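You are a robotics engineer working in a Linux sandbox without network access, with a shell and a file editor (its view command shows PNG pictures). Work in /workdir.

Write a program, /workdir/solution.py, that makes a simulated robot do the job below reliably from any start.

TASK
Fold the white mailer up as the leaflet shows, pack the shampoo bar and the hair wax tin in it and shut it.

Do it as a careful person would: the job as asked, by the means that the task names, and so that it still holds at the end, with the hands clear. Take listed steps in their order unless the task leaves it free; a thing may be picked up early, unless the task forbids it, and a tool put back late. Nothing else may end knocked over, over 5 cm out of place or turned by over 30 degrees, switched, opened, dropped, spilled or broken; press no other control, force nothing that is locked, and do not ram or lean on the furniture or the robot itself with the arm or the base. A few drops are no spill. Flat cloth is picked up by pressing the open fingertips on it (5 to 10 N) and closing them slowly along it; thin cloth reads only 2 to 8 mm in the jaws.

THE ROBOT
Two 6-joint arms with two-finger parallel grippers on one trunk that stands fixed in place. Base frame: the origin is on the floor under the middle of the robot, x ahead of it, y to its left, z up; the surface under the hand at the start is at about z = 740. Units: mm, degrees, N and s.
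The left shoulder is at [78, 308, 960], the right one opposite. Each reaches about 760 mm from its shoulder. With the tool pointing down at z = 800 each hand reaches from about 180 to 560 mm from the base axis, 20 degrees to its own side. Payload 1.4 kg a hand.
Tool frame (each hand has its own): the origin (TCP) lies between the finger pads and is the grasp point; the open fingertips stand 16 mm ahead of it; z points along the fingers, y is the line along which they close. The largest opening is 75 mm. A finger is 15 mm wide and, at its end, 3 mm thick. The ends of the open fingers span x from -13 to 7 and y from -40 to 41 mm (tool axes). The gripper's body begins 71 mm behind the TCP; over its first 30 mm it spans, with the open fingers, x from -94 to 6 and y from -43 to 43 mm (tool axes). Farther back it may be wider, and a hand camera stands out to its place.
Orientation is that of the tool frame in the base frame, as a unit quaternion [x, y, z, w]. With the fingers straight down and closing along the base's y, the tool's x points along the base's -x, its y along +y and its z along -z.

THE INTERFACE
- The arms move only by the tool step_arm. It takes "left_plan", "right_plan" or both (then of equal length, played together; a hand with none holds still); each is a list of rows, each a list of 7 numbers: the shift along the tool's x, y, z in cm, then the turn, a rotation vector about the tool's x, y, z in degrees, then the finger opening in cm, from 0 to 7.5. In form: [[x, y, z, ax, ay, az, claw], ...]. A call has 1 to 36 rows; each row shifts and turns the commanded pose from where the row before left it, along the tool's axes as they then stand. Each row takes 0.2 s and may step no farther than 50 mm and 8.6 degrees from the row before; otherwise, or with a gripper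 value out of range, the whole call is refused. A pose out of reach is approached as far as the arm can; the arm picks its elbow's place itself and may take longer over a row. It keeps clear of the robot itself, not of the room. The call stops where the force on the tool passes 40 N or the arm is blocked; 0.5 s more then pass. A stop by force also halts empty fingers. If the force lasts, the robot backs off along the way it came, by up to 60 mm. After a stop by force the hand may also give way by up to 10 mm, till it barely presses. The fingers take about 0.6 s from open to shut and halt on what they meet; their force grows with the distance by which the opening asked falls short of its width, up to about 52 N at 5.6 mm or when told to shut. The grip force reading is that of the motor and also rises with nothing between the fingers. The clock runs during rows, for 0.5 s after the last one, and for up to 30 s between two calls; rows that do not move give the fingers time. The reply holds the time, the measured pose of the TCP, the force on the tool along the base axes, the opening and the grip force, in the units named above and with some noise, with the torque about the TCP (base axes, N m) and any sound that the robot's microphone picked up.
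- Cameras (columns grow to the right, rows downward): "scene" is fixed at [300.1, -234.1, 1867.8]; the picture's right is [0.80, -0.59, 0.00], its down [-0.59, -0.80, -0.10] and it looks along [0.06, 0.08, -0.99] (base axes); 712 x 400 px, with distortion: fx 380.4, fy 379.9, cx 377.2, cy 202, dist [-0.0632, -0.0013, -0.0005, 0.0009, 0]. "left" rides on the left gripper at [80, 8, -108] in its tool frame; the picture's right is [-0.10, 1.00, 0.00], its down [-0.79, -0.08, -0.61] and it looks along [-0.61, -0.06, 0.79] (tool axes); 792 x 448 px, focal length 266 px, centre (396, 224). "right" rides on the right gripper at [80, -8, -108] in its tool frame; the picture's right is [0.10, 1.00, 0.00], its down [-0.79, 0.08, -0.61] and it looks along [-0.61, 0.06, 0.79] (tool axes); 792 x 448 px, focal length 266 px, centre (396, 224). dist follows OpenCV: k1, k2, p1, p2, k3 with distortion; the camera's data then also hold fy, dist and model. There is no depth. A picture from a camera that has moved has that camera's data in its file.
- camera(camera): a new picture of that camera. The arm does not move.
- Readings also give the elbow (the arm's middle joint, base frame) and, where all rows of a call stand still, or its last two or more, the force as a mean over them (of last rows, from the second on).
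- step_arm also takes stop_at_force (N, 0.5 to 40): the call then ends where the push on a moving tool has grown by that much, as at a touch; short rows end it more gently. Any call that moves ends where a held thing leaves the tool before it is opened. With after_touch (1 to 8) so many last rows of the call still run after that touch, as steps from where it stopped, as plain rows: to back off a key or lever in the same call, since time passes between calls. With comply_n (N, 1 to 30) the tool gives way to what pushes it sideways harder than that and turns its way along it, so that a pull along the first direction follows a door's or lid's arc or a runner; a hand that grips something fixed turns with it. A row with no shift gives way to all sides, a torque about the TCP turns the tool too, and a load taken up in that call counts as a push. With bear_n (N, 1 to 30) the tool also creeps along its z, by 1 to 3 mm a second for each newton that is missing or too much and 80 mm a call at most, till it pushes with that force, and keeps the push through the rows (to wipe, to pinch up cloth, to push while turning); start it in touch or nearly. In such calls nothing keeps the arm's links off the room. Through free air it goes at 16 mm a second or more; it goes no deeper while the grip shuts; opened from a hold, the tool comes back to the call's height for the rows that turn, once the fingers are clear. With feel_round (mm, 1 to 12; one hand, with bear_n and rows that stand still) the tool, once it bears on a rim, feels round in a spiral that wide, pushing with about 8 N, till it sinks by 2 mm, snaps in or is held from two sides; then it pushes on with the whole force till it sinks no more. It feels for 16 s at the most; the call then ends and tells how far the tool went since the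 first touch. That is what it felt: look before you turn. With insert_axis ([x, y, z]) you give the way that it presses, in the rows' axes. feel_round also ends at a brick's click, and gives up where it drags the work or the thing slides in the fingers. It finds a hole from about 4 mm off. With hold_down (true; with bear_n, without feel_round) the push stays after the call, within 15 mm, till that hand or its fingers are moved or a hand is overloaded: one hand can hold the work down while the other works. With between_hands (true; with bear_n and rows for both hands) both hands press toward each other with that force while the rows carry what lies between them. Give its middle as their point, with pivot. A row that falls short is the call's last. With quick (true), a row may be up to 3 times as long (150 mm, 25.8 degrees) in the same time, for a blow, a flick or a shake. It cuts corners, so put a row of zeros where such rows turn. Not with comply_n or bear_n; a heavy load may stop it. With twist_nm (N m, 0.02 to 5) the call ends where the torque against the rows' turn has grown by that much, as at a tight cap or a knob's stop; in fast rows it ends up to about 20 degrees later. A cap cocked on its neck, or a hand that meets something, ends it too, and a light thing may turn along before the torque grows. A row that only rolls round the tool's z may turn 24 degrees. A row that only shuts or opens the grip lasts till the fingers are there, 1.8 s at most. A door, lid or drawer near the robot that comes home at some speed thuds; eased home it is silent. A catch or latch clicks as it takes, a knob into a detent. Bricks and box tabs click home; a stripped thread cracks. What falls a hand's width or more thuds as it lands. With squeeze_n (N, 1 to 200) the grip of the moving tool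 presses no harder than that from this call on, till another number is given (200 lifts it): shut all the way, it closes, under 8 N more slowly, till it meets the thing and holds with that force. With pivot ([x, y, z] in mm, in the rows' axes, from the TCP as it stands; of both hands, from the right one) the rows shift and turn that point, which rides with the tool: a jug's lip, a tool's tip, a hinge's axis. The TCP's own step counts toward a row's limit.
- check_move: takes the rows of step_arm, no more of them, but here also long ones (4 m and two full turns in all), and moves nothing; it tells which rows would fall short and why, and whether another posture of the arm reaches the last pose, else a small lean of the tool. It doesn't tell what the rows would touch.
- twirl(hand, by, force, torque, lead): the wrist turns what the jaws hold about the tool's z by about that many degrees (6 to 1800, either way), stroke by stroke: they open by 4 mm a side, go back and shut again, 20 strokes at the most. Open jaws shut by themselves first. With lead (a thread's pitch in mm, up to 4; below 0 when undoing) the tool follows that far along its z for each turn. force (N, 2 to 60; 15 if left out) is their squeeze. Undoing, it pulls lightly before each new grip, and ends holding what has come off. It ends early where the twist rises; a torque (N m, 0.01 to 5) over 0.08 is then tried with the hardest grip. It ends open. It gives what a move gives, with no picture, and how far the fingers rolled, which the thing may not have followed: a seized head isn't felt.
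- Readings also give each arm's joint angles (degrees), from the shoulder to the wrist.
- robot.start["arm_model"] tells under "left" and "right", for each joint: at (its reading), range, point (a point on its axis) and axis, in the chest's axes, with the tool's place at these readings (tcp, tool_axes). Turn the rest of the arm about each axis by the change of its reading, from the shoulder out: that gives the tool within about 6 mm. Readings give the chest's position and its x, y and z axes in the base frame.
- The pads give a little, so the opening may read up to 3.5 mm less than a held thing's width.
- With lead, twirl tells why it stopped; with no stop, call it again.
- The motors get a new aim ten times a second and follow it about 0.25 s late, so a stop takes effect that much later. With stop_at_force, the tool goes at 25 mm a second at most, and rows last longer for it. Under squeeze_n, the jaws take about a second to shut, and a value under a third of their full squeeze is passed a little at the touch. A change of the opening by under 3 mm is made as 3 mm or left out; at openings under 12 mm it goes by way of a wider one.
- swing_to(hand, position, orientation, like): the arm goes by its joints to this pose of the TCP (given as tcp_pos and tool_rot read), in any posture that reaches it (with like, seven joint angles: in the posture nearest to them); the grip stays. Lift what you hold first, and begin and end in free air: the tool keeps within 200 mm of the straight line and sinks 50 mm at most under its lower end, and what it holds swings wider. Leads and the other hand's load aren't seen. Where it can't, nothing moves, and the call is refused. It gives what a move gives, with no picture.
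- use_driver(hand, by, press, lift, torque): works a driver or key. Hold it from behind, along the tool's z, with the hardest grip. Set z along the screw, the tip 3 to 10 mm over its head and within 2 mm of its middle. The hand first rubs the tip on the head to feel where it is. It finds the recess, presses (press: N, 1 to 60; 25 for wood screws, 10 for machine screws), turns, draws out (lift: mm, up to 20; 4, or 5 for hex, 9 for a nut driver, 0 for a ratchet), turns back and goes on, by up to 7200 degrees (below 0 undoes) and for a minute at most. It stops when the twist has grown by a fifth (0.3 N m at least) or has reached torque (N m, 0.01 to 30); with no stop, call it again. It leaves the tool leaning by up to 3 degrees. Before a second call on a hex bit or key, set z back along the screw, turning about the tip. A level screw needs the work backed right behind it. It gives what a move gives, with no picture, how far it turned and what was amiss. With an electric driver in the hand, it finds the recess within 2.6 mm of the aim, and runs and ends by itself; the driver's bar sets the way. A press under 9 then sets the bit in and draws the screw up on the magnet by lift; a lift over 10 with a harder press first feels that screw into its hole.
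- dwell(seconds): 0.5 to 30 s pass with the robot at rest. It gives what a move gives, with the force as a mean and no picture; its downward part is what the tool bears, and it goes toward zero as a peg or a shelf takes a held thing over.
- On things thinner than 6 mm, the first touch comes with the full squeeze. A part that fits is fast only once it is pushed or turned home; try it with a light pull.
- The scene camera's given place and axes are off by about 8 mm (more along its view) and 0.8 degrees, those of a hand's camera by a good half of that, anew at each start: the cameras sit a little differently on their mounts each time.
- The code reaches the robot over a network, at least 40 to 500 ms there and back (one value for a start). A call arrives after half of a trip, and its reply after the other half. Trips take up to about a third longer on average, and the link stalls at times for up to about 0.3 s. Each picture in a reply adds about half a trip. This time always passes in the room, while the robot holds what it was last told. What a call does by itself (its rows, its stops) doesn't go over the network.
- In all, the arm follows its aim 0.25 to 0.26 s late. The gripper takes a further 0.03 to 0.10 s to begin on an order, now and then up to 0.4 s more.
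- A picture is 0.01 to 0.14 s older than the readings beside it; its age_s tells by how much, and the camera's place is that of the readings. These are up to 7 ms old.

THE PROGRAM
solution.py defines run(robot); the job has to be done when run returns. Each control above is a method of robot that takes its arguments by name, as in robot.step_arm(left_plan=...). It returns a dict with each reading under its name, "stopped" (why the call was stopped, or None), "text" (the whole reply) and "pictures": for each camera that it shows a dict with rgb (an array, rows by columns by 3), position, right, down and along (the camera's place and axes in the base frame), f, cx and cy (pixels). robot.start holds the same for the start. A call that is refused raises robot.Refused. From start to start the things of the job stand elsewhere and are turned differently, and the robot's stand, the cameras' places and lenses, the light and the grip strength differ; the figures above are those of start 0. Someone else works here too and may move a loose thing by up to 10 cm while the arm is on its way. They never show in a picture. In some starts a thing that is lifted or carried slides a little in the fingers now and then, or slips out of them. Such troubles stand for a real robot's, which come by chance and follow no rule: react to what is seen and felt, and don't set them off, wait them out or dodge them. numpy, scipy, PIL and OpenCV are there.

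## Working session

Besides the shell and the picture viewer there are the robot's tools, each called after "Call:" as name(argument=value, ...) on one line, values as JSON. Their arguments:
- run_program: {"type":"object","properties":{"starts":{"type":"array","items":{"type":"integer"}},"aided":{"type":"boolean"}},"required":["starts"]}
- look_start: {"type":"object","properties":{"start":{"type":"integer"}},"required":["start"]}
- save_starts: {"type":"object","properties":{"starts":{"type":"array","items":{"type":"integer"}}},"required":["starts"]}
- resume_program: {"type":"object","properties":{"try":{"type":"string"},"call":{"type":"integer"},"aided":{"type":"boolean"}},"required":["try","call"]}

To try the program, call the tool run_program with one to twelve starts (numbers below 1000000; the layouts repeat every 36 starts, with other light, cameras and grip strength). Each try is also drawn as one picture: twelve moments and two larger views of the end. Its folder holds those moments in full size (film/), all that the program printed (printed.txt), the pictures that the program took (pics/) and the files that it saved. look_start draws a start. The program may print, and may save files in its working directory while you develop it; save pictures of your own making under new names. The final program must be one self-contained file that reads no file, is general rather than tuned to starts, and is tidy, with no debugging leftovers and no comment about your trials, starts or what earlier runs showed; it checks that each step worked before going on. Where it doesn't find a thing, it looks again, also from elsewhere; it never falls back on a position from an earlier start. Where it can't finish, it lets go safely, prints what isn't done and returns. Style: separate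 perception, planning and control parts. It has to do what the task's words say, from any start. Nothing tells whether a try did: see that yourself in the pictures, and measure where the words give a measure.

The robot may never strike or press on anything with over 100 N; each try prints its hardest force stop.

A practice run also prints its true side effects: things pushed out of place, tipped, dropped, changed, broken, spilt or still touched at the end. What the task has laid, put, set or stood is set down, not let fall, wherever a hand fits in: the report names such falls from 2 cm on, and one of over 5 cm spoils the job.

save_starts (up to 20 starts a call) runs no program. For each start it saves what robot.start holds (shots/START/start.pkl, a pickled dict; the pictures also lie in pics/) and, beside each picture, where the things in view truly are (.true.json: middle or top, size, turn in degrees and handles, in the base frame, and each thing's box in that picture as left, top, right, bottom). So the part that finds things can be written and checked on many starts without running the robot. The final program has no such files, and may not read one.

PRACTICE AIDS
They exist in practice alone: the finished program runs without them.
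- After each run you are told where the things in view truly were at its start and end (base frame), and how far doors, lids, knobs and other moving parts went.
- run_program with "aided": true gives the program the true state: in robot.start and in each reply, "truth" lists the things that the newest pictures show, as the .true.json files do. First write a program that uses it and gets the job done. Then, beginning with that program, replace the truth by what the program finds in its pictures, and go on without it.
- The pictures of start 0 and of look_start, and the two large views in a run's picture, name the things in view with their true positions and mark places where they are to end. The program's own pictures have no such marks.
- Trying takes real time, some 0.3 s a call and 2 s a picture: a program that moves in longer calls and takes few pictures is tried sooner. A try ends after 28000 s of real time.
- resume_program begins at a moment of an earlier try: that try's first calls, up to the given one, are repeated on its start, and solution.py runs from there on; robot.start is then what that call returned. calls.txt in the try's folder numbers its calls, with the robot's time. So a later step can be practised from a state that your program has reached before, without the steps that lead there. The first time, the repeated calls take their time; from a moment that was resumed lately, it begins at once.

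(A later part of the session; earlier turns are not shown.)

```bash
cd /workdir; cat dev/a_geom.py dev/b_percept.py
```

```text
"""Folds a roll-end mailer from its flat blank, packs two things in it and shuts it, with two arms."""
import re

import cv2
import numpy as np
from scipy.spatial.transform import Rotation

HANDS = ('left', 'right')
SIDE = {'left': 1, 'right': -1}
X, Y, UP = np.eye(3)
TIP = np.array([3.0, 0.0, 16.0])


# ---------------------------------------------------------------- geometry

def unit(v):
    v = np.asarray(v, float)
    return v / np.linalg.norm(v)


def rotv(v):
    """Rotation matrix of a rotation vector (radians)."""
    x, y, z = v
    a = np.sqrt(x * x + y * y + z * z)
    if a < 1e-12:
        return np.eye(3)
    K = np.array([[0, -z, y], [z, 0, -x], [-y, x, 0]]) / a
    return np.eye(3) + np.sin(a) * K + (1 - np.cos(a)) * K @ K


def logr(R):
    """Rotation vector (radians) of a rotation matrix."""
    v = np.array([R[2, 1] - R[1, 2], R[0, 2] - R[2, 0], R[1, 0] - R[0, 1]]) / 2
    s, c = np.linalg.norm(v), (np.trace(R) - 1) / 2
    if c < -0.9:
        return Rotation.from_matrix(R).as_rotvec()
    return v * (np.arctan2(s, c) / s if s > 1e-9 else 1.0)


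def turn(axis, degrees):
    return rotv(unit(axis) * np.radians(degrees))


def frame(z, x):
    """Axes with z as given and x as near to the given one as can be."""
    z = unit(z)
    x = np.asarray(x, float)
    x = unit(x - z * (x @ z))
    return np.column_stack([x, np.cross(z, x), z])


def hom(R=None, t=None):
    T = np.eye(4)
    if R is not None:
        T[:3, :3] = R
    if t is not None:
        T[:3, 3] = t
    return T


def about(axis, degrees, point):
    """The turn about an axis through a point."""
    R = turn(axis, degrees)
    return hom(R, point - R @ point)


def inv(T):
    return hom(T[:3, :3].T, -T[:3, :3].T @ T[:3, 3])


def apply(T, X):
    return np.asarray(X, float) @ T[:3, :3].T + T[:3, 3]


def blend(A, B, u):
    """The pose at the fraction u of the way from A to B."""
    return hom(A[:3, :3] @ rotv(u * logr(A[:3, :3].T @ B[:3, :3])), A[:3, 3] + u * (B[:3, 3] - A[:3, 3]))


def apart(A, B):
    """Distance (mm) and angle (degrees) between two poses."""
    return np.linalg.norm(A[:3, 3] - B[:3, 3]), np.degrees(np.linalg.norm(logr(A[:3, :3].T @ B[:3, :3])))


def wrap(degrees):
    return (degrees + 180) % 360 - 180


def inside(outline, xy):
    """Which of the points lie in the polygon."""
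    P = np.asarray(outline, float)
    Q = np.roll(P, -1, 0)
    x, y = xy[..., 0, None], xy[..., 1, None]
    dy = np.where(Q[:, 1] == P[:, 1], 1e-9, Q[:, 1] - P[:, 1])
    crossed = ((P[:, 1] > y) != (Q[:, 1] > y)) & (x < P[:, 0] + (y - P[:, 1]) * (Q[:, 0] - P[:, 0]) / dy)
    return crossed.sum(-1) % 2 == 1


# ---------------------------------------------------------------- the mailer
# Its frame: origin in the middle of the floor panel, x to its right, y toward the lid, z up.

CARD = 3.0
TABLE = 740.0


def mirror(points):
    return [(-x, y) for x, y in points][::-1]


def arc(cx, cy, r, first, last, n=5):
    return [(cx + r * np.cos(a), cy + r * np.sin(a)) for a in np.radians(np.linspace(first, last, n))]


def panel_table():
    """name -> (parent, a point of its crease, direction away from the crease, outline), on the flat blank."""
    tuck = [(67.5, 212)] + arc(50.5, 248.7, 17, 0, 90)
    ear = [(80, 54.8), (124, 54.8), (127.3, 58), (127.3, 95.3), (103, 108.7), (80, 110.5)]
    table = {
        'floor': (None, (0, 0), (0, 1), [(83.2, -51.5), (83.2, 51.5), (-83.2, 51.5), (-83.2, -51.5)]),
        'front': ('floor', (0, -51.5), (0, -1),
                  [(-80, -51.5), (-80, -112)] + arc(0, -112, 9.5, 180, 0) + [(80, -112), (80, -51.5)]),
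        'back': ('floor', (0, 51.5), (0, 1), [(80, 51.5), (80, 112.5), (-80, 112.5), (-80, 51.5)]),
        'lid': ('back', (0, 112.5), (0, 1), [(72.1, 112.5), (72.1, 212), (-72.1, 212), (-72.1, 112.5)]),
        'tuck': ('lid', (0, 212), (0, 1), tuck + mirror(tuck)),
    }
    sides = {
        'outer': ('floor', 83.2, [(83.2, -53), (144.3, -53), (144.3, 53), (83.2, 53)]),
        'top': ('outer', 144.3, [(144.3, -49), (151.1, -49), (151.1, 49), (144.3, 49)]),
        'inner': ('top', 151.1, [(151.1, -49), (209.8, -46), (209.8, 46), (151.1, 49)]),
        'backear': ('back', 80, ear),
        'frontear': ('front', 80, [(x, -y) for x, y in ear][::-1]),
        'wing': ('lid', 72.1, [(72.1, 114.5), (85, 117.8), (97, 124.5), (110, 137.5), (123.5, 156),
                               (123.5, 187.5), (72.1, 204)]),
    }
    for tag, s in (('R', 1), ('L', -1)):
        for name, (parent, x, outline) in sides.items():
            table[name + tag] = (parent + tag if parent in sides else parent, (s * x, 0), (s, 0),
                                 outline if s > 0 else mirror(outline))
    return table


PANELS = panel_table()
NAMES = list(PANELS)
FOLDS = NAMES[1:]


def panel_poses(angles):
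    """Pose of each panel in the mailer's frame, for crease angles in degrees."""
    poses = {'floor': np.eye(4)}
    for name in FOLDS:
        parent, point, out, _ = PANELS[name]
        R = turn((out[1], -out[0], 0), angles.get(name, 0))
        c = np.array([*point, 0.0])
        poses[name] = poses[parent] @ hom(R, c - R @ c)
    return poses


def carried_by(name):
    """The panel and all that hang on it."""
    return [name] + [m for child in FOLDS if PANELS[child][0] == name for m in carried_by(child)]


# ---------------------------------------------------------------- the arms

def slab(x0, x1, y0, y1, z):
    return [(x, y, z) for x in (x0, x1) for y in (y0, y1)]


def hand_hulls(hand, opening):
    """Corners of convex pieces that make up a hand, in its tool frame."""
    cuts = [slab(-1, 7, 0, 1.6, 16), slab(-21, 7, 0, 6, -10), slab(-40, 7, 0, 16, -32),
            slab(-62, 7, 0, 23, -47), slab(-90, 7, 0, 23, -53), slab(-90, 7, 0, 23, -70)]
    hulls = [(np.array(a + b) + [0, opening / 2, 0]) * [1, s, 1] for s in (1, -1) for a, b in zip(cuts, cuts[1:])]
    hulls.append(np.array(slab(-94, 7, -43, 43, -62) + slab(-94, 7, -43, 43, -95)))
    hulls.append(np.array([(x, y, z) for x, y in arc(-44, 0, 33, 0, 315, 8) for z in (-95, -200)]))
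    y = 8 if hand == 'left' else -8
    hulls.append(np.array(slab(-15, 80, y - 7, y + 7, -112) + slab(-15, 80, y - 7, y + 7, -128)))
    hulls.append(np.array(slab(72, 104, y - 15, y + 15, -102) + slab(72, 104, y - 15, y + 15, -134)))
    return [h.astype(float) for h in hulls]


def camera_mount(hand):
    s = 1 if hand == 'left' else -1
    return hom(frame([-0.6092, -0.0596 * s, 0.7908], [-0.0974 * s, 0.9952, 0]), [79.8, 7.8 * s, -108.2])


class Chain:
    """Kinematics of one arm; angles in radians, without the joint that does not move."""
    MOVING = [0, 1, 3, 4, 5, 6]
    STRETCHED = np.radians(22)

    def __init__(self, start, hand):
        model = start['arm_model'][hand]
        chest = np.array(start['chest position'], float)
        self.at = np.radians(model['at'])[self.MOVING]
        self.limits = np.radians(model['range'])[self.MOVING]
        self.limits[2, 0] = self.STRETCHED
        self.points = np.array(model['point'])[self.MOVING] + chest
        self.axes = np.array([unit(a) for a in np.array(model['axis'])[self.MOVING]])
        x, _, z = model['tool_axes']
        self.tool = hom(frame(z, x), np.array(model['tcp']) + chest)

    def links(self, q):
        """Pose of the tool, and a point and the direction of each joint's axis."""
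        R, t = np.eye(3), np.zeros(3)
        points, axes = np.empty((6, 3)), np.empty((6, 3))
        for i in range(6):
            points[i], axes[i] = R @ self.points[i] + t, R @ self.axes[i]
            R = R @ rotv(self.axes[i] * (q[i] - self.at[i]))
            t = points[i] - R @ self.points[i]
        return hom(R, t) @ self.tool, points, axes

    def forward(self, q):
        return self.links(q)[0]

    def jacobian(self, q):
        T, points, axes = self.links(q)
        return np.vstack([np.cross(axes, T[:3, 3] - points).T, axes.T])

    def solve(self, goal, q, steps=40):
        """Joint angles for a pose, from a guess, and what is left of the error (mm)."""
        for _ in range(steps):
            T, points, axes = self.links(q)
            e = np.r_[goal[:3, 3] - T[:3, 3], 200 * logr(goal[:3, :3] @ T[:3, :3].T)]
            if e @ e < 0.01:
                break
            J = np.vstack([np.cross(axes, T[:3, 3] - points).T, 200 * axes.T])
            dq = np.linalg.solve(J.T @ J + 25 * np.eye(6), J.T @ e)
            q = np.clip(q + dq * min(1, 0.3 / np.abs(dq).max()), *self.limits.T)
        return q, np.linalg.norm(e)

    def rods(self, q):
        """Wrist and forearm as rods with round ends: both ends and the radius."""
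        _, points, axes = self.links(q)
        motor = points[4] + 15 * axes[4]
        return [(points[4], motor + 10 * axes[4], 36), (motor, points[3], 32), (points[3], points[2], 36)]

    def margin(self, q):
        """Degrees that are left to the nearest joint limit."""
        return np.degrees(min((q - self.limits[:, 0]).min(), (self.limits[:, 1] - q).min()))


class Reading:
    """What a reply tells about one arm."""

    def __init__(self, reply, hand):
        self.pose = hom(Rotation.from_quat(reply[hand + '_tool_rot']).as_matrix(), reply[hand + '_tcp_pos'])
        self.q = np.radians(reply[hand + '_joint angles'])[Chain.MOVING]
        self.opening = float(reply[hand + '_gripper_width'])
        self.force = np.array(reply[hand + '_force'], float)


# ---------------------------------------------------------------- perception

class View:
    """One picture, with its lens and the arms' readings at that time. Colours are kept as logarithms."""

    def __init__(self, name, picture, readings):
        self.name, self.readings = name, readings
        self.nominal = hom(frame(picture['along'], picture['right']), picture['position'])
        self.f = np.array([picture['f'], picture.get('fy', picture['f'])], float)
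        self.c = np.array([picture['cx'], picture['cy']], float) - 0.5
        self.dist = picture.get('dist')
        self.rgb = cv2.GaussianBlur(np.asarray(picture['rgb'], np.float32), (0, 0), 0.7)
        red, green, blue = np.log(self.rgb + 4).transpose(2, 0, 1)
        self.shade, self.cool, self.green = (green + blue) / 2, blue - red, green - (red + blue) / 2

    def wood_tint(self):
        """The tint of the table, which is the warmest of the large things in view."""
        wood = np.abs(self.cool - np.percentile(self.cool, 8) - 0.03) < 0.07
        return np.median(self.cool[wood]), np.median(self.green[wood])

    def balance(self, tint):
        """Counts the colours from those of the table."""
        self.cool, self.green = self.cool - tint[0], self.green - tint[1]
        self.shade = self.shade - np.median(self.shade[np.abs(self.cool) < 0.08])

    def pixels(self, Y):
        """Pixels of points that are given in the camera's frame."""
        xy = Y[..., :2] / np.maximum(Y[..., 2:], 1.0)
        if self.dist is not None:
            k1, k2, p1, p2, k3 = self.dist
            x, y = xy[..., 0], xy[..., 1]
            r2 = np.minimum(x * x + y * y, 2.5)
            s = 1 + r2 * (k1 + r2 * (k2 + r2 * k3))
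            xy = np.stack([x * s + 2 * p1 * x * y + p2 * (r2 + 2 * x * x),
                           y * s + p1 * (r2 + 2 * y * y) + 2 * p2 * x * y], -1)
        return xy * self.f + self.c

    def within(self, uv, margin=3):
        h, w = self.shade.shape
        u, v = uv[..., 0], uv[..., 1]
        return (u > margin) & (u < w - 1 - margin) & (v > margin) & (v < h - 1 - margin)

    @staticmethod
    def sample(image, uv):
        grid = np.clip(uv, -1e4, 1e4).astype(np.float32).reshape(-1, uv.shape[-2], 2)
        values = cv2.remap(image, grid[..., 0], grid[..., 1], cv2.INTER_LINEAR, borderMode=cv2.BORDER_REPLICATE)
        return values.reshape(uv.shape[:-1] + image.shape[2:])


def find_fingertip(view, uv, up):
    """Pixel of the end of a dark finger that points along 'up' and is expected at uv, or None."""
    side = np.array([-up[1], up[0]])
    a, b = np.arange(-40, 28, 0.25), np.arange(-30, 30.1, 0.25)
    grey = view.sample(view.rgb.max(2), uv + a[:, None, None] * up + b[None, :, None] * side)
    dark = np.percentile(grey[a < -26], 8)
    if np.percentile(grey[a > 14], 10) < 1.6 * dark + 10:
        return None
    labels = cv2.connectedComponents((grey < (dark + np.percentile(grey[a > 0], 35)) / 2).astype(np.uint8))[1]
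    root = labels[np.searchsorted(a, -30)]
    if not root.any():
        return None
    finger = labels == np.bincount(root[root > 0]).argmax()
    width = finger.sum(1) * 0.25
    end = np.nonzero(width > 1.5)[0].max()
    if a[end] > 24 or end < 40 or width[end - 16] > 14:
        return None
    last = finger[end - 10:end - 2]
    return uv + a[end] * up + (last * b).sum() / last.sum() * side


def edge_samples(step=5.0):
    """Points along the panels' borders: place, outward direction, panel, and the panel across a crease or -1."""
    rows = []
    for name, (parent, _, _, outline) in PANELS.items():
        corners = np.array(outline, float)
        joined = [m for m in NAMES if m == parent or PANELS[m][0] == name]
        for a, b in zip(corners, np.roll(corners, -1, 0)):
            d = unit(b - a)
            out = np.array([d[1], -d[0]])
            n = max(1, round(np.linalg.norm(b - a) / step))
            for u in (np.arange(n) + 0.5) / n:
                p = a + u * (b - a)
                across = [NAMES.index(m) for m in joined if inside(PANELS[m][3], p + 0.5 * out)]
                rows.append([*p, 0, *out, 0, NAMES.index(name), across[0] if across else -1])
    rows = np.array(rows)
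    return rows[:, :3], rows[:, 3:6], rows[:, 6].astype(int), rows[:, 7].astype(int)


EDGE_AT, EDGE_OUT, EDGE_PANEL, EDGE_ACROSS = edge_samples()
MOVES_WITH = np.array([[m in carried_by(f) for f in FOLDS] for m in NAMES])


def first_panel(poses, eye, points, skip):
    """For rays from the eye through the points: where each first meets a panel (1 at the point), else inf."""
    nearest = np.full(len(points), np.inf)
    for i, name in enumerate(NAMES):
        back = inv(poses[i])
        e, d = apply(back, eye), (points - eye) @ back[:3, :3].T
        t = (np.copysign(CARD / 2, e[2]) - e[2]) / np.where(np.abs(d[:, 2]) < 1e-9, 1e-9, d[:, 2])
        hit = (t > 0) & (skip != i) & inside(PANELS[name][3], e[:2] + t[:, None] * d[:, :2])
        nearest = np.where(hit, np.minimum(nearest, t), nearest)
    return nearest


class Outline:
    """The mailer's edges as a camera should see them."""

    def __init__(self, view, camera, box, angles, hidden):
        local = panel_poses(angles)
        self.poses = poses = np.array([box @ local[n] for n in NAMES])
        eye = camera[:3, 3]
        R, t = poses[EDGE_PANEL, :3, :3], poses[EDGE_PANEL, :3, 3]
        height = ((eye - poses[:, :3, 3]) * poses[:, :3, 2]).sum(1)
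        face = np.sign(height)
        normal = R[:, :, 2] * face[EDGE_PANEL, None]
        X = np.einsum('nij,nj->ni', R, EDGE_AT) + t + normal * CARD / 2
        out = np.einsum('nij,nj->ni', R, EDGE_OUT)
        ray = X - eye
        distance = np.linalg.norm(ray, axis=1)
        ray /= distance[:, None]
        to_camera = inv(camera)
        Y = apply(to_camera, X)
        uv = view.pixels(Y)
        tangent = view.pixels(apply(to_camera, X + 0.5 * np.cross(normal, out))) - uv
        n = tangent[:, ::-1] * [1, -1] / (np.linalg.norm(tangent, axis=1, keepdims=True) + 1e-9)
        spread = ((view.pixels(apply(to_camera, X + 0.5 * out)) - uv) * n).sum(1) * 2
        n *= np.sign(spread)[:, None]
        cut = EDGE_ACROSS < 0
        keep = (Y[:, 2] > 25) & view.within(uv) & (np.abs(spread) > 0.12) & ((normal * ray).sum(1) < -0.15)
        keep &= cut | (face[EDGE_ACROSS] != face[EDGE_PANEL])
        keep &= view.sample(hidden, uv) > distance
        k = np.nonzero(keep)[0]
        own = EDGE_PANEL[k]
        lean = (3.0 / np.abs(spread[k]))[:, None] * out[k]
        free = first_panel(poses, eye, X[k] - np.minimum(1, 3 / np.linalg.norm(lean, axis=1))[:, None] * lean, own)
        beyond = first_panel(poses, eye, X[k] + 1.5 * lean, own)
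        seen = free > 1 - 2.0 / distance[k]
        core = cut[k] & (-(out[k] * ray[k]).sum(1) * CARD * view.f[0] / distance[k] > 1.2)
        clear = np.isinf(beyond)
        level = np.abs(beyond - 1) * distance[k] < 2.0
        use = seen & (clear | ((beyond > 1) & ~level))
        k = k[use]
        self.index, self.panel = k, EDGE_PANEL[k]
        self.X, self.Y, self.uv, self.n = X[k], Y[k], uv[k], n[k]
        self.falls = (clear | core)[use]

    def evidence(self, view, reach):
        """Offsets across the edges (px) and how much each looks like the border of white card."""
        s = np.arange(-reach - 3, reach + 3.1, 0.5)
        line = view.sample(view.blue, self.uv[:, None] + s[None, :, None] * self.n[:, None])
        drop = (line[:, 4:-8] - line[:, 8:-4]) / (line[:, 4:-8] + 10)
        white = np.percentile(view.blue, 97)
        card = np.clip((np.minimum(line[:, 1:-11], line[:, 3:-9]) / white - 0.3) / 0.2, 0, 1)
        return s[6:-6], card * np.where(self.falls[:, None], drop, np.abs(drop))

    def match(self, view, reach):
        """For each edge point: the offset of the edge in the picture (px), and whether there is one."""
        s, strength = self.evidence(view, reach)
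        peak = np.zeros(strength.shape, bool)
        peak[:, 1:-1] = (strength[:, 1:-1] >= strength[:, :-2]) & (strength[:, 1:-1] > strength[:, 2:])
        peak &= strength > np.where(self.falls, 0.06, 0.035)[:, None]
        score = peak * np.minimum(strength, 0.2) * np.exp(-0.5 * (s / (0.7 * reach)) ** 2)
        i, k = np.arange(len(score)), np.clip(score.argmax(1), 1, len(s) - 2)
        a, b, c = strength[i, k - 1], strength[i, k], strength[i, k + 1]
        return s[k] + 0.5 * np.clip(0.5 * (a - c) / np.minimum(a - 2 * b + c, -1e-6), -1, 1), score[i, k] > 0


class Belief:
    """Joint estimate of the arms' and cameras' errors, the mailer's pose and its crease angles."""
    ARM = np.r_[np.radians([0.5, 0.5, 0.7, 2.5, 2.0, 3.0] + [0.4] * 6 + [0.7] * 4), 8, 8, 3,
                np.radians([0.45] * 3), 3, 3, 6]
    SCENE = np.r_[np.radians([0.8] * 3), 8, 8, 16]
    JITTER = np.r_[np.radians([0.15] * 3), 0.6, 0.6, 0.6]
    PART = {'left': slice(0, 25), 'right': slice(25, 50), 'scene': slice(50, 56)}
    BOX, ANGLES = slice(56, 62), slice(62, 62 + len(FOLDS))
    TIP_CORNER = np.array([6.0, 0.8, 15.0])

    def __init__(self, chains):
        self.chains = chains
        box = np.r_[500, 500, 0.5, 0.001, 0.001, 3]
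        self.P = np.diag(np.r_[self.ARM, self.ARM, self.SCENE, box, [0.1] * len(FOLDS)] ** 2)
        self.x = np.zeros(len(self.P))
        self.x[self.BOX][2] = TABLE + CARD / 2

    def tool(self, hand, pose, q, x=None):
        """Where a hand truly is when it reads this pose and these joint angles."""
        e, chain = (self.x if x is None else x)[self.PART[hand]], self.chains[hand]
        T, points, axes = chain.links(q)
        dq = e[:6] + e[6:12] * (q - np.radians([0, 45, 90, 45, 90, 0]))
        dq[1:5] += e[12:16] * np.cross(axes, T[:3, 3] - points)[1:5, 2] / 300
        return hom(t=e[16:19]) @ chain.forward(q + dq) @ inv(T) @ pose

    def reading_for(self, hand, goal, q):
        """The pose that a hand has to read to be truly at the goal, its joint angles, and the shortfall."""
        pose = goal
        for _ in range(3):
            q, short = self.chains[hand].solve(pose, q)
            pose = inv(self.tool(hand, np.eye(4), q)) @ goal
        q, short = self.chains[hand].solve(pose, q)
        return pose, q, short

    def mount(self, name, x):
        e = x[self.PART[name]][-6:]
        return hom(rotv(e[:3]), e[3:])

    def camera(self, view, x=None):
        x = self.x if x is None else x
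        if view.name == 'scene':
            return view.nominal @ self.mount('scene', x)
        reading = view.readings[view.name]
        return self.tool(view.name, reading.pose, reading.q, x) @ camera_mount(view.name) @ self.mount(view.name, x)

    def box(self, x=None):
        b = (self.x if x is None else x)[self.BOX]
        return hom(rotv([b[3], b[4], 0]) @ rotv([0, 0, b[5]]), b[:3])

    def angles(self, x=None):
        return dict(zip(FOLDS, (self.x if x is None else x)[self.ANGLES]))

    def reset(self, i, value, sigma):
        self.P[i, :] = self.P[:, i] = 0
        self.x[i], self.P[i, i] = value, sigma ** 2

    def place_box(self, x, y, yaw, sigma, sigma_yaw):
        i = self.BOX.start
        self.reset(i, x, sigma)
        self.reset(i + 1, y, sigma)
        self.reset(i + 5, np.radians(yaw), np.radians(sigma_yaw))

    def loosen_box(self, sigma, sigma_yaw):
        i = self.BOX.start + np.array([0, 1, 5])
        self.P[i, i] += np.array([sigma, sigma, np.radians(sigma_yaw)]) ** 2

    def expect(self, sigma, **angles):
        for name, value in angles.items():
            self.reset(self.ANGLES.start + FOLDS.index(name), value, sigma)

    def correct(self, J, residual, sigma):
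        gain = self.P @ J.T @ np.linalg.inv(J @ self.P @ J.T + sigma ** 2 * np.eye(len(J)))
        self.x = self.x + gain @ residual
        self.P = self.P - gain @ J @ self.P
        self.P = (self.P + self.P.T) / 2

    def derivative(self, function, part):
        """Numeric derivative of a function of the state, for one part of the state."""
        at = function(self.x)
        J = np.zeros((len(at), len(self.x)))
        for i in range(part.start, part.stop):
            x = self.x.copy()
            x[i] += 1e-4
            J[:, i] = (function(x) - at) / 1e-4
        return at, J

    def see_fingertips(self, view):
        """Ties a hand's camera to its open fingertips; tells whether both were found."""
        hand = view.name
        tips = np.array([(self.TIP_CORNER + [0, view.readings[hand].opening / 2, 0]) * [1, s, 1] for s in (-1, 1)])

        def project(x, points=tips):
            return view.pixels(apply(inv(camera_mount(hand) @ self.mount(hand, x)), points)).ravel()

        ends, roots = project(self.x).reshape(2, 2), project(self.x, tips - [0, 0, 16]).reshape(2, 2)
        found = [find_fingertip(view, e, unit(e - r)) for e, r in zip(ends, roots)]
        if found[0] is None or found[1] is None:
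            return False
        at, J = self.derivative(project, self.PART[hand])
        residual = np.concatenate(found) - at
        if residual @ np.linalg.solve(J @ self.P @ J.T + np.eye(4), residual) > 25:
            return False
        self.correct(J, residual, 0.5)
        return True

    def robot_depth(self, view, camera):
        """For each pixel the distance of the nearest piece of a hand or forearm, with some room round it."""
        depth = np.full(view.shade.shape, 1e6, np.float32)
        pieces = []
        for hand, reading in view.readings.items():
            T = inv(camera) @ self.tool(hand, reading.pose, reading.q)
            hulls = hand_hulls(hand, reading.opening)
            pieces += [apply(T, h) for h in (hulls[:-2] if hand == view.name else hulls)]
            if hand != view.name:
                joints = apply(inv(camera), self.chains[hand].links(reading.q)[1])
                ball = 45 * np.array([[1, 0, 0], [0, 1, 0], [0.7, 0.7, 0], [0.7, -0.7, 0]])
                ball = np.vstack([ball, -ball])
                pieces += [np.vstack([a + ball, b + ball]) for a, b in zip(joints[1:], joints[2:])]
        for Y in sorted(pieces, key=lambda p: -np.linalg.norm(p, axis=1).min()):
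            if (Y[:, 2] > 15).sum() > 2:
                hull = cv2.convexHull(np.clip(view.pixels(Y[Y[:, 2] > 15]), -5e3, 5e3).astype(np.int32))
                cv2.fillConvexPoly(depth, hull, float(np.linalg.norm(Y, axis=1).min()))
        return cv2.erode(depth, np.ones((9, 9), np.uint8))

    def edge_jacobians(self, view, camera, edges, x):
        """How the edge points move across their edges with the camera's pose and with the mailer's state."""
        Y = edges.Y
        g = np.stack([((view.pixels(Y + 0.1 * d) - edges.uv) * edges.n).sum(1) * 10 for d in np.eye(3)], 1)
        by_camera = -np.hstack([np.cross(Y, g), g])
        g = g @ camera[:3, :3].T
        by_state = np.zeros((len(Y), len(x)))
        by_state[:, self.BOX] = np.hstack([g, np.cross(edges.X - x[self.BOX][:3], g)])
        for j, name in enumerate(FOLDS):
            _, point, out, _ = PANELS[name]
            T = edges.poses[j + 1]
            swing = np.cross(T[:3, :3] @ [out[1], -out[0], 0], edges.X - apply(T, [*point, 0]))
            by_state[:, self.ANGLES.start + j] = np.radians((swing * g).sum(1)) * MOVES_WITH[edges.panel, j]
        return by_camera, by_state

    def see_mailer(self, view, reaches=(10, 6, 4, 3, 3), least=0.55):
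        """Fits the mailer's edges in a picture; returns the share of them that were found, by panel and in all."""
        n = len(self.x)
        base = self.camera(view)

        def shift(x):
            D = inv(base) @ self.camera(view, x)
            return np.r_[logr(D[:3, :3]), D[:3, 3]]

        link = self.derivative(shift, self.PART[view.name])[1]
        prior = np.zeros((n + 6, n + 6))
        prior[:n, :n] = np.linalg.inv(self.P)
        prior[n:, n:] = np.diag(self.JITTER ** -2.0)
        start = np.r_[self.x, np.zeros(6)]
        z = start.copy()
        for reach in reaches:
            camera = self.camera(view, z[:n]) @ hom(rotv(z[n:n + 3]), z[n + 3:])
            edges = Outline(view, camera, self.box(z[:n]), self.angles(z[:n]), self.robot_depth(view, camera))
            if len(edges.index) < 12:
                return {'all': 0.0}
            offset, found = edges.match(view, reach)
            by_camera, by_state = self.edge_jacobians(view, camera, edges, z[:n])
            J = np.hstack([by_state + by_camera @ link, by_camera])
            step = np.zeros(n + 6)
            for i in range(6):
                scale = max(0.7, reach / (2.0 + i))
                w = found / (1 + ((offset - J @ step) / scale) ** 2) ** (1 if i < 2 else 2) / max(1, reach / 4) ** 2
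                information = prior + (J * w[:, None]).T @ J
                step = np.linalg.solve(information, (J * w[:, None]).T @ offset - prior @ (z - start))
            z += step
        good = found & (np.abs(offset - J @ step) < 1.5)
        shares = {NAMES[i]: good[edges.panel == i].mean() for i in set(edges.panel) if (edges.panel == i).sum() > 3}
        shares['all'] = good.mean() if good.sum() > 20 else 0.0
        if shares['all'] >= least:
            self.x, self.P = z[:n], np.linalg.inv(information)[:n, :n]
            self.P = (self.P + self.P.T) / 2
        return shares
```

```bash
cd /workdir; cat dev/b_survey.py dev/c_plan.py
```

```text
class Sight:
    """A view together with where its camera is thought to be."""

    def __init__(self, view, belief):
        self.view, self.camera = view, belief.camera(view)
        self.hidden = belief.robot_depth(view, self.camera)

    def project(self, points):
        """Pixels of points, and whether the camera has them in plain view."""
        local = apply(inv(self.camera), points)
        uv = self.view.pixels(local)
        free = self.view.sample(self.hidden, uv) > np.linalg.norm(local, axis=-1)
        return uv, free & self.view.within(uv) & (local[..., 2] > 25) & (np.abs(local[..., :2]).max(-1) < 1.6 * local[..., 2])


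class TableMap:
    """What a camera shows of the plane of the table, as seen from above."""
    STEP = 6.0
    XS, YS = np.arange(60, 900, STEP), np.arange(-720, 720, STEP)

    def __init__(self, sight):
        self.grid = np.stack(np.meshgrid(self.XS, self.YS, [TABLE], indexing='ij'), -1)[:, :, 0]
        uv, self.seen = sight.project(self.grid)
        cool, shade = (sight.view.sample(image, uv) for image in (sight.view.cool, sight.view.shade))
        grey = np.clip((cool - 0.06) / 0.12, 0, 1)
        self.wood = (self.seen * (1 - grey)).astype(np.float32)
        self.card = (self.seen * grey * np.clip((shade + 0.35) / 0.35, 0, 1)).astype(np.float32)

    @classmethod
    def blank(cls, yaw, size=48):
        """The flat blank as a stencil, with the middle of its floor panel in the middle."""
        stencil = np.zeros((2 * size + 1, 2 * size + 1), np.uint8)
        for *_, outline in PANELS.values():
            corners = np.array(outline) @ turn(UP, yaw)[:2, :2].T / cls.STEP + size
            cv2.fillPoly(stencil, [np.round(16 * corners[:, ::-1]).astype(np.int32)], 1, shift=4)
        return stencil

    def find_blank(self):
        """How well the flat blank fits at best (up to 2), and its x, y and yaw there."""
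        within = 2 * self.card - self.seen.astype(np.float32)
        fits = []
        for yaw in range(0, 360, 4):
            stencil = self.blank(yaw)
            core = cv2.erode(stencil, np.ones((3, 3), np.uint8))
            ring = cv2.dilate(stencil, np.ones((7, 7), np.uint8)) - stencil
            score = sum(cv2.filter2D(image, -1, part.astype(np.float32) / part.sum(), borderType=cv2.BORDER_CONSTANT)
                        for image, part in ((within, core), (self.wood - self.card, ring)))
            i, j = np.unravel_index(score.argmax(), score.shape)
            fits.append((score[i, j], self.XS[i], self.YS[j], yaw))
        return max(fits)


def free_table(maps, box):
    """From where to where, along x, the middle of the table is free but for the flat blank."""
    grid = maps[0].grid
    local = apply(inv(box), grid)[..., :2]
    blank = np.any([inside(outline, local) for *_, outline in PANELS.values()], 0)
    counted = (np.abs(grid[..., 1]) < 400) & (cv2.dilate(blank.astype(np.uint8), np.ones((7, 7), np.uint8)) == 0)
    wood, seen = (sum(getattr(m, name) * counted for m in maps) for name in ('wood', 'seen'))
    table = (wood.sum(1) > 0.6 * seen.sum(1)) & (seen.sum(1) > 10)
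    white = cv2.erode((sum(m.card * counted for m in maps) > 0.6 * seen).astype(np.uint8), np.ones((1, 7), np.uint8))
    xs = TableMap.XS
    return xs[np.argmax(table)], xs[(white.any(1) & (xs > 520)) | (xs > 800)][0]


class Thing:
    """A thing to be packed, known by its size and by the colour of some of its faces."""

    def __init__(self, name, height, tint, faces, yaws):
        self.name, self.height, self.tint, self.faces, self.yaws = name, height, tint, faces, yaws

    def blobs(self, sight, ground):
        """The places on the table, or on another level, where this colour is seen, the largest first."""
        xs, ys = np.arange(170, 720, 3.0), np.arange(-660, 660, 3.0)
        grid = np.stack(np.meshgrid(xs, ys, [ground + self.height], indexing='ij'), -1)[:, :, 0]
        uv, seen = sight.project(grid)
        mask = (sight.view.sample(self.tint(sight.view), uv) > 0.5) & seen
        mask = cv2.morphologyEx(mask.astype(np.uint8), cv2.MORPH_CLOSE, np.ones((5, 5), np.uint8))
        _, _, stats, middles = cv2.connectedComponentsWithStats(mask)
        found = [(area, xs[0] + 3 * i, ys[0] + 3 * j) for area, (j, i) in zip(stats[1:, 4], middles[1:]) if 30 < area < 900]
        return [place for _, *place in sorted(found, reverse=True)[:3]]

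    def overlap(self, sight, pose, window, colour, free):
        """How well the coloured faces at this pose cover the colour in a window of the picture (0 to 1)."""
        drawn = np.zeros(colour.shape, np.uint8)
        eye = apply(inv(pose), sight.camera[:3, 3])
        for corners, normal in self.faces:
            if (eye - corners[0]) @ normal > 0:
                uv = sight.view.pixels(apply(inv(sight.camera) @ pose, corners))
                cv2.fillConvexPoly(drawn, np.round(16 * window(uv)).astype(np.int32), 1, shift=4)
        both = (drawn * colour).sum()
        return both / (colour.sum() + np.count_nonzero(drawn & free) - both + 0.3 * np.count_nonzero(drawn > free) + 1)

    def fit(self, sight, place, ground):
        """The best overlap near a place, and x, y and yaw for it."""
        around = np.array([[*place, ground + self.height / 2]]) + 70 * np.array([X, -X, Y, -Y, X + Y, X - Y, Y - X, -X - Y]) * 0.8
        uv = sight.project(around)[0]
        corner, scale = uv.min(0), np.ptp(uv, axis=0) / 120
        grid = corner + scale * np.mgrid[:120, :120][::-1].transpose(1, 2, 0)
        free = (sight.view.within(grid) & (sight.view.sample(sight.hidden, grid) > 1e5)).astype(np.uint8)
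        colour = cv2.morphologyEx(sight.view.sample(self.tint(sight.view), grid), cv2.MORPH_CLOSE, np.ones((7, 7))) * free

        def score(guess):
            pose = hom(turn(UP, guess[2]), [*guess[:2], ground])
            return self.overlap(sight, pose, lambda uv: (uv - corner) / scale, colour, free)

        def climb(guess, steps):
            best = score(guess)
            for step in steps:
                moves = step * np.vstack([np.eye(3), -np.eye(3)]) * [1, 1, 1.5 * (len(self.yaws) > 1)]
                while (better := max((score(guess + m), tuple(guess + m)) for m in moves))[0] > best:
                    best, guess = better[0], np.array(better[1])
            return best, tuple(guess)

        starts = [np.array([*(place - turn(UP, yaw)[:2, 1] * aside), yaw]) for yaw in self.yaws for aside in (0, 14)]
        starts = sorted((climb(guess, [6]) for guess in sorted(starts, key=score)[-10:]), reverse=True)[:3]
        return max(climb(np.array(guess), [3, 1.5, 0.7]) for _, guess in starts)

    def find(self, sight, ground=TABLE):
        """How well the thing fits at best in a view (0 to 1), and its x, y and yaw there."""
        return max([self.fit(sight, np.array(place), ground) for place in self.blobs(sight, ground)] + [(0.0, (0, 0, 0))])


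def bar_faces(length=39.0, width=26.0, height=20.0, band=15.0):
    """The green of the bar's carton: its sides, and a band on its top."""
    corners = np.array([(length, -width, 0), (length, width, 0), (-length, width, 0), (-length, -width, 0)])
    sides = [(np.array([a, b, b + height * UP, a + height * UP]), a + b) for a, b in zip(corners, np.roll(corners, -1, 0))]
    top = np.array([(length, width - band, height), (length, width, height), (-length, width, height), (-length, width - band, height)])
    return sides + [(top, UP)]


BAR = Thing('shampoo bar', 20.0, lambda view: np.clip((view.green - 0.15) / 0.3, 0, 1), bar_faces(), range(0, 360, 15))
TIN = Thing('hair wax tin', 18.0,
            lambda view: np.clip((view.cool - 0.25) / 0.2, 0, 1) * np.clip((view.green + 0.03) / 0.06, 0, 1),
            [(np.array([(x, y, 18.0) for x, y in arc(0, 0, 23.5, 0, 340, 18)]), UP)], [0])

# ---------------------------------------------------------------- planning
# Aims are made in the mailer's frame, with z counted from the table.

class Aim:
    """Where a hand is to be, how wide, and the load that it is to put on what it touches (N, N mm at the TCP)."""

    def __init__(self, pose, opening, load=None):
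        self.pose, self.opening = pose, opening
        self.load = np.zeros(6) if load is None else load

    def toward(self, other, u):
        return Aim(blend(self.pose, other.pose, u), self.opening + u * (other.opening - self.opening),
                   self.load + u * (other.load - self.load))

    def shifted(self, by):
        return Aim(hom(t=by) @ self.pose, self.opening, self.load)

    def backed(self, distance):
        """Drawn back along the fingers, without load."""
        return Aim(self.pose @ hom(t=[0, 0, -distance]), self.opening)

    def opened(self, opening):
        return Aim(self.pose, opening, self.load)

    def pushing(self, force, tip=TIP):
        return Aim(self.pose, self.opening, np.r_[force, np.cross(self.pose[:3, :3] @ tip, force)])

    def within(self, T):
        """This aim, given in the frame T, in the frame that T is given in."""
        return Aim(T @ self.pose, self.opening, (self.load.reshape(2, 3) @ T[:3, :3].T).ravel())


def tip_at(R, point, opening=0.0, tip=TIP):
    """The aim that puts a point of the hand, turned by R, at a place."""
    return Aim(hom(R, np.asarray(point, float) - R @ np.asarray(tip, float)), opening)


def leaning(toward, degrees):
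    """Direction of fingers that point down and lean with their tips toward a level direction."""
    a = np.radians(degrees)
    return unit([*toward[:2], 0]) * np.sin(a) - UP * np.cos(a)


def hand_axes(toward, degrees, camera):
    """Tool axes for fingers that lean with their tips toward a level direction, the camera on the given side."""
    return frame(leaning(toward, degrees), camera)


def from_side(out, lean, swing=0.0, roll=0.0):
    """Tool axes for a hand that leans out to a side with its camera below, then swung toward the lid and rolled."""
    return turn(UP, out[0] * swing) @ hand_axes(-out, lean, out) @ turn(UP, out[0] * roll)


def finger_tip(R, opening, side):
    """The end of the finger that lies toward a side, in the tool frame."""
    return TIP + [0, np.copysign(opening / 2, R[:, 1] @ side), 0]


def on_panel(name, point, angles):
    """Where a point of the flat blank (z from the card's middle) comes to lie, with z from the table."""
    return apply(panel_poses(angles)[name], point) + UP * CARD / 2


def panel_axes(name, angles):
    """The directions away from a panel's crease and out of its inner face."""
    R = panel_poses(angles)[name][:3, :3]
    return R @ [*PANELS[name][2], 0], R[:, 2]


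def level_pose(x, y, yaw):
    return hom(turn(UP, yaw), [x, y, TABLE])


class Stroke:
    """The way of a fingertip that pushes a panel round its crease from outside."""
    STANDOFF = 3.0

    def __init__(self, panel, radius, offset, axes, angles, yielding=lambda angle: {}):
        """The tip is 'radius' from the crease and 'offset' along it. For each angle 'axes' gives the tool's
        axes and 'yielding' the angles of other creases that give way."""
        self.panel, self.radius, self.axes, self.angles, self.yielding = panel, radius, axes, dict(angles), yielding
        _, point, out, _ = PANELS[panel]
        self.hinge = np.array([*point, 0.0]) + offset * np.abs([out[1], out[0], 0])
        self.point = self.hinge + radius * np.array([*out, 0]) - UP * self.STANDOFF

    def state(self, angle):
        return {**self.angles, **self.yielding(angle), self.panel: angle}

    def aim(self, angle, moment=0.0):
        state = self.state(angle)
        aim = tip_at(self.axes(angle), on_panel(self.panel, self.point, state))
        return aim.pushing(panel_axes(self.panel, state)[1] * moment / self.radius)

    def aims(self, first, last, first_moment=0.0, last_moment=0.0):
        n = int(abs(last - first) / 8) + 2
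        return [self.aim(*v) for v in np.linspace([first, first_moment], [last, last_moment], n)[1:]]

    def angle_at(self, tip, near):
        """The panel's angle, somewhere near the given one, when the fingertip is at this place."""
        out, normal = panel_axes(self.panel, self.state(near))
        arm = tip - on_panel(self.panel, self.hinge, self.state(near))
        return near + np.degrees(np.arctan2(arm @ normal, arm @ out) + self.STANDOFF / self.radius)


BLANK_MIDDLE = np.array([0.0, 50.0, 0.0])


def blank_between(now, goal, u):
    """The mailer's frame part way to a goal, turning about the middle of the blank."""
    return blend(now @ hom(t=BLANK_MIDDLE), goal @ hom(t=BLANK_MIDDLE), u) @ hom(t=-BLANK_MIDDLE)


def reachable(chain, hand, pose, q):
    """Joint angles for a pose, or None where it is near a joint's end or the robot's beam."""
    q, short = chain.solve(pose, q)
    points = np.vstack([apply(pose, h) for h in hand_hulls(hand, 0)[-3:]])
    if short > 1 or chain.margin(q) < 10 or ((points[:, 0] < 195) & (points[:, 2] < 960)).any():
        return None
    return q


def rest_posture(chain, pose):
    """Joint angles from which to search for those of a pose with the fingers more or less down."""
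    out = pose[:2, 3] - chain.points[0, :2]
    q = np.radians([0, 30, 90, 60, 90, 0])
    q[0] = -np.arctan2(out[1], out[0]) * np.sign(-chain.axes[0, 2])
    spin = logr(chain.forward(q)[:3, :3].T @ pose[:3, :3])[2]
    q[5] = np.clip(-spin, *chain.limits[5])
    return q


def plan_drag(chains, now, goal, on_table):
    """Hand and grip, on an outer wall, that take the flat blank farthest to a goal, and the part of the way."""
    options = []
    for hand, chain in chains.items():
        for x in (114, -114):
            for camera in (X, -X):
                for lean in (0, 15, -15, 30, -30):
                    grip = tip_at(hand_axes(X, lean, camera), [x, 0, CARD], 70)
                    above = now @ grip.shifted(60 * UP).pose
                    q, done, room = reachable(chain, hand, above, rest_posture(chain, above)), -1, 30
                    for u in np.linspace(0, 1, 13):
                        T = blank_between(now, goal, u)
                        if q is None or not on_table(apply(T, [[x, -45, 0], [x, 45, 0]])):
                            break
                        q = reachable(chain, hand, T @ grip.pose, q)
                        if q is not None:
                            done, room = u, min(room, chain.margin(q))
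                    options.append((done + (room - abs(lean) / 2) / 300, done, hand, grip))
    return max(options, key=lambda o: o[0])[1:]
```

```bash
cd /workdir; cat dev/d_control.py
```

```text
# ---------------------------------------------------------------- control

class Arm:
    """One arm's command, and what has been learnt about how its soft, sticky joints follow it."""
    STIFFNESS = 1000 * np.array([80, 80, 80, 11, 11.5, 10])
    CENTRE = np.array([350.0, 0.0, 800.0])
    FRICTION, SAG = slice(6, 12), slice(12, 18)
    SAG_SIGMA = np.radians(0.15)

    def __init__(self, chain):
        self.chain = chain
        self.x = np.r_[np.zeros(6), np.radians([0.25] * 6), np.zeros(6)]
        self.P = np.diag(np.r_[np.zeros(6), np.radians([0.07] * 6), [self.SAG_SIGMA] * 6] ** 2)
        self.command = self.q = self.way = self.aim = None

    def start_over(self, reading, aim):
        """Takes the place where the hand stands as its command, which is then known only roughly."""
        self.command, self.q, self.way, self.aim = reading.pose, reading.q, np.zeros(6), aim
        spread = np.linalg.inv(self.lever(reading.pose)) @ self.chain.jacobian(reading.q) * np.radians(0.45)
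        self.P[:6] = self.P[:, :6] = 0
        self.P[:6, :6] = spread @ spread.T

    def lever(self, pose):
        """How a small shift and turn about CENTRE moves a pose."""
        A = np.eye(6)
        A[:3, 3:] = np.cross(np.eye(3), pose[:3, 3] - self.CENTRE).T
        return A

    def command_for(self, pose, q, way, load):
        """What to ask of the joints so that they come to a pose, moving the given way and under a load."""
        lead = way * self.x[self.FRICTION] - self.x[self.SAG] + self.chain.jacobian(q).T @ load / self.STIFFNESS
        return self.chain.forward(q + lead) @ inv(self.chain.forward(q)) @ pose

    def advance(self, aim, command, q, way):
        keep = np.exp(-np.degrees(np.abs(q - self.q).max()) / 40)
        self.x[self.SAG] *= keep
        self.P[self.SAG] *= keep
        self.P[:, self.SAG] *= keep
        self.P[self.SAG, self.SAG] += (1 - keep ** 2) * self.SAG_SIGMA ** 2 * np.eye(6)
        self.aim, self.command, self.q, self.way = aim, command, q, way

    def learn(self, reading):
        """Learns from where the free hand has come to rest."""
        J = self.chain.jacobian(reading.q)
        H = np.hstack([self.lever(reading.pose), -J * self.way, J])
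        off = np.r_[reading.pose[:3, 3] - self.command[:3, 3], logr(reading.pose[:3, :3] @ self.command[:3, :3].T)]
        residual = off - H @ self.x
        noise = np.radians(0.08 + 0.15 * (1 - np.abs(self.way)))
        S = H @ self.P @ H.T + (J * noise ** 2) @ J.T + np.diag([0.02] * 3 + [1e-6] * 3)
        if residual @ np.linalg.solve(S, residual) > 60:
            return
        gain = self.P @ H.T @ np.linalg.inv(S)
        self.x += gain @ residual
        self.P -= gain @ H @ self.P
        R = rotv(self.x[3:6])
        self.command = hom(R, self.x[:3] + self.CENTRE - R @ self.CENTRE) @ self.command
        self.x[:6] = 0


class Rig:
    """The arms and cameras, moved and read in true poses."""
    clicked = False

    def __init__(self, robot):
        self.robot = robot
        self.chains = {h: Chain(robot.start, h) for h in HANDS}
        self.belief = Belief(self.chains)
        self.arms = {h: Arm(self.chains[h]) for h in HANDS}
        self.clicked = False
        self.take(robot.start)
        for hand in HANDS:
            self.arms[hand].start_over(self.readings[hand], Aim(self.tool(hand), self.readings[hand].opening))

    def take(self, reply):
        self.readings = {h: Reading(reply, h) for h in HANDS}
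        self.clicked |= 'heard: click' in reply.get('text', '')

    def tool(self, hand):
        """Where the hand is."""
        return self.belief.tool(hand, self.readings[hand].pose, self.readings[hand].q)

    def aim(self, hand):
        return self.arms[hand].aim

    def look(self, camera):
        return View(camera, self.robot.camera(camera=camera)['pictures'][camera], self.readings)

    def wait(self, seconds):
        self.take(self.robot.dwell(seconds=seconds))

    def next_row(self, hand, last, aim):
        """The row that leads on to an aim, and the state after it: aim, command, joint angles, their way."""
        _, command, q, way = last
        pose, q_new, _ = self.belief.reading_for(hand, aim.pose, q)
        way = np.clip(way + np.degrees(q_new - q) / 0.1, -1, 1)
        D = inv(command) @ self.arms[hand].command_for(pose, q_new, way, aim.load)
        spin = logr(D[:3, :3])
        spin *= min(1, np.radians(8.5) / (np.linalg.norm(spin) + 1e-12))
        shift = D[:3, 3] * min(1, 49 / (np.linalg.norm(D[:3, 3]) + 1e-12))
        row = [float(v) for v in (*shift / 10, *np.degrees(spin), np.clip(aim.opening, 0, 75) / 10)]
        return row, (aim, command @ hom(rotv(spin), shift), q_new, way)

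    def rows(self, paths, step, swing):
        """Cuts paths of equal length into short steps: for each hand a list of rows with the states after them."""
        rows = {h: [(None, (a.aim, a.command, a.q, a.way))] for h, a in self.arms.items() if h in paths}
        for goals in zip(*paths.values()):
            legs = {h: (rows[h][-1][1][0], goal) for h, goal in zip(paths, goals)}
            n = 1
            for begin, goal in legs.values():
                far, turned = apart(begin.pose, goal.pose)
                n = max(n, far / step, turned / swing, np.abs(goal.load - begin.load)[:3].max() / 1.5)
            n = int(np.ceil(n))
            for h, (begin, goal) in legs.items():
                for i in range(n):
                    rows[h].append(self.next_row(h, rows[h][-1][1], begin.toward(goal, (i + 1) / n)))
        return {h: r[1:] for h, r in rows.items()}

    def play(self, paths, step=20.0, swing=6.0, rest=0, free=False, **options):
        """Takes the hands through lists of aims of equal length; tells whether they got through."""
        rows = self.rows(paths, step, swing)
        for r in rows.values():
            r += [([0.0] * 6 + r[-1][0][6:], r[-1][1])] * (rest + free)
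        for i in range(0, len(next(iter(rows.values()))), 36):
            part = {h: r[i:i + 36] for h, r in rows.items()}
            reply = self.robot.step_arm(**{h + '_plan': [row for row, _ in r] for h, r in part.items()}, **options)
            self.take(reply)
            for h, r in part.items():
                self.arms[h].advance(*r[-1][1])
            if reply['stopped'] or 'short' in reply['text']:
                for h in rows:
                    self.arms[h].start_over(self.readings[h], Aim(self.tool(h), self.aim(h).opening))
                slipped = re.search(r'row (\d+).*held thing left', reply['stopped'] or '')
                if not slipped:
                    return False
                done = i + int(slipped[1]) - 1
                return self.play({h: [state[0] for _, state in r[done:]] for h, r in rows.items()},
                                 step, swing, 0, free, **options)
        if free:
            for h in rows:
                self.arms[h].learn(self.readings[h])
        return True

    def move(self, hand, *aims, **options):
        return self.play({hand: aims}, **options)

    def place(self, hand, *aims, within=1.0, **options):
        """Moves a free hand, and corrects it till its fingertips are that near (mm) to the last aim."""
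        through = self.move(hand, *aims, free=True, **options)
        for _ in range(3):
            if not through or np.linalg.norm(apply(self.tool(hand), TIP) - apply(aims[-1].pose, TIP)) < within:
                break
            self.arms[hand].q = self.readings[hand].q
            through = self.move(hand, aims[-1], free=True)
        return through

    def compliance(self, hand):
        """How far (mm) the fingertips give for each newton, as a matrix."""
        J = self.chains[hand].jacobian(self.arms[hand].q)
        J = J[:3] + np.cross(J[3:].T, self.aim(hand).pose[:3, :3] @ TIP).T
        return (J / Arm.STIFFNESS) @ J.T


class Bench:
    """Handling of the mailer, in its own frame."""

    def __init__(self, rig):
        self.rig, self.belief = rig, rig.belief

    def frame(self):
        x, y, _, _, _, yaw = self.belief.x[Belief.BOX]
        return level_pose(x, y, np.degrees(yaw))

    def axis(self, direction):
        """The level axis of the mailer that is nearest to a direction of the base frame."""
        local = self.frame()[:3, :3].T @ direction
        return max((X, -X, Y, -Y), key=lambda a: a @ local)

    def aim(self, hand):
        return self.rig.aim(hand).within(inv(self.frame()))

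    def tip(self, hand, tip=TIP):
        return apply(inv(self.frame()) @ self.rig.tool(hand), tip)

    def move(self, hand, *aims, **options):
        return self.rig.move(hand, *[a.within(self.frame()) for a in aims], **options)

    def place(self, hand, *aims, **options):
        return self.rig.place(hand, *[a.within(self.frame()) for a in aims], **options)

    def park(self, *hands):
        self.rig.play({h: [Aim(hom(frame(-UP, -X), [330, SIDE[h] * 340, 920]), self.rig.aim(h).opening)]
                       for h in hands}, step=40, swing=8, free=True)

    def hold(self, hand, R, point, *via, force=20.0):
        """Presses the shut fingers on the floor panel."""
        touch = tip_at(R, [*point, CARD])
        self.place(hand, *via, touch.shifted(12 * UP))
        self.move(hand, touch.pushing(-3 * UP), touch.pushing(-force * UP), step=4)

    def let_go(self, hand, *via):
        eased = self.aim(hand).backed(0)
        self.move(hand, eased, eased.shifted(12 * UP), step=6)
        self.move(hand, *via, free=True)

    def bend(self, hand, stroke, first, peak, moment, first_moment=0.0):
        """Pushes a panel round till the fingertip tells that it is at the peak; returns that angle and the moment."""
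        self.move(hand, *stroke.aims(first, peak, first_moment, moment), step=8)
        for _ in range(6):
            angle = stroke.angle_at(self.tip(hand), peak)
            if angle > peak - 1.5 or moment > 15 * stroke.radius:
                break
            push = self.frame()[:3, :3] @ panel_axes(stroke.panel, stroke.state(peak))[1]
            force = 0.8 * np.radians(peak - angle) * stroke.radius / (push @ self.rig.compliance(hand) @ push)
            moment += np.clip(force, 0.5, 2.5) * stroke.radius
            self.move(hand, stroke.aim(peak, moment))
        return stroke.angle_at(self.tip(hand), peak), moment

    def follow(self, hand, *aims, most=4.0, see=None):
        """Goes from aim to aim against something that yields, adding the force that it takes to keep up."""
        R, extra = self.frame()[:3, :3], np.zeros(3)
        for aim in aims:
            for _ in range(3):
                self.move(hand, Aim(aim.pose, aim.opening, aim.load + aim.pushing(extra).load), step=6, rest=1)
                behind = apply(aim.pose, TIP) - self.tip(hand)
                if see: see(aim); log('     extra', extra)
                extra = extra + 0.7 * R.T @ np.linalg.solve(self.rig.compliance(hand) + 0.5 * np.eye(3), R @ behind)
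                extra *= min(1, most / (np.linalg.norm(extra) + 1e-9))
                if np.linalg.norm(behind[1:]) < 3:
                    break

    def drag(self, goal, on_table):
        """Slides the flat blank toward a goal with two fingertips; tells whether any grip would do it."""
        now = self.frame()
        done, hand, grip = plan_drag(self.rig.chains, now, goal, on_table)
        if done <= 0:
            return False
        self.place(hand, grip.shifted(70 * UP), grip.shifted(12 * UP), step=30, within=3)
        pressed = grip.pushing(-7 * UP)
        self.move(hand, grip.pushing(-2 * UP), pressed, step=4)
        held = inv(self.rig.tool(hand)) @ now
        path = [pressed.within(blank_between(now, goal, u)) for u in np.linspace(0, done, 13)[1:]]
        self.rig.move(hand, *path, step=10, swing=4)
        T = self.rig.tool(hand) @ held
        self.belief.place_box(T[0, 3], T[1, 3], np.degrees(np.arctan2(T[1, 0], T[0, 0])), 8, 4)
        self.let_go(hand, grip.shifted(90 * UP))
        self.park(hand)
        return True
```

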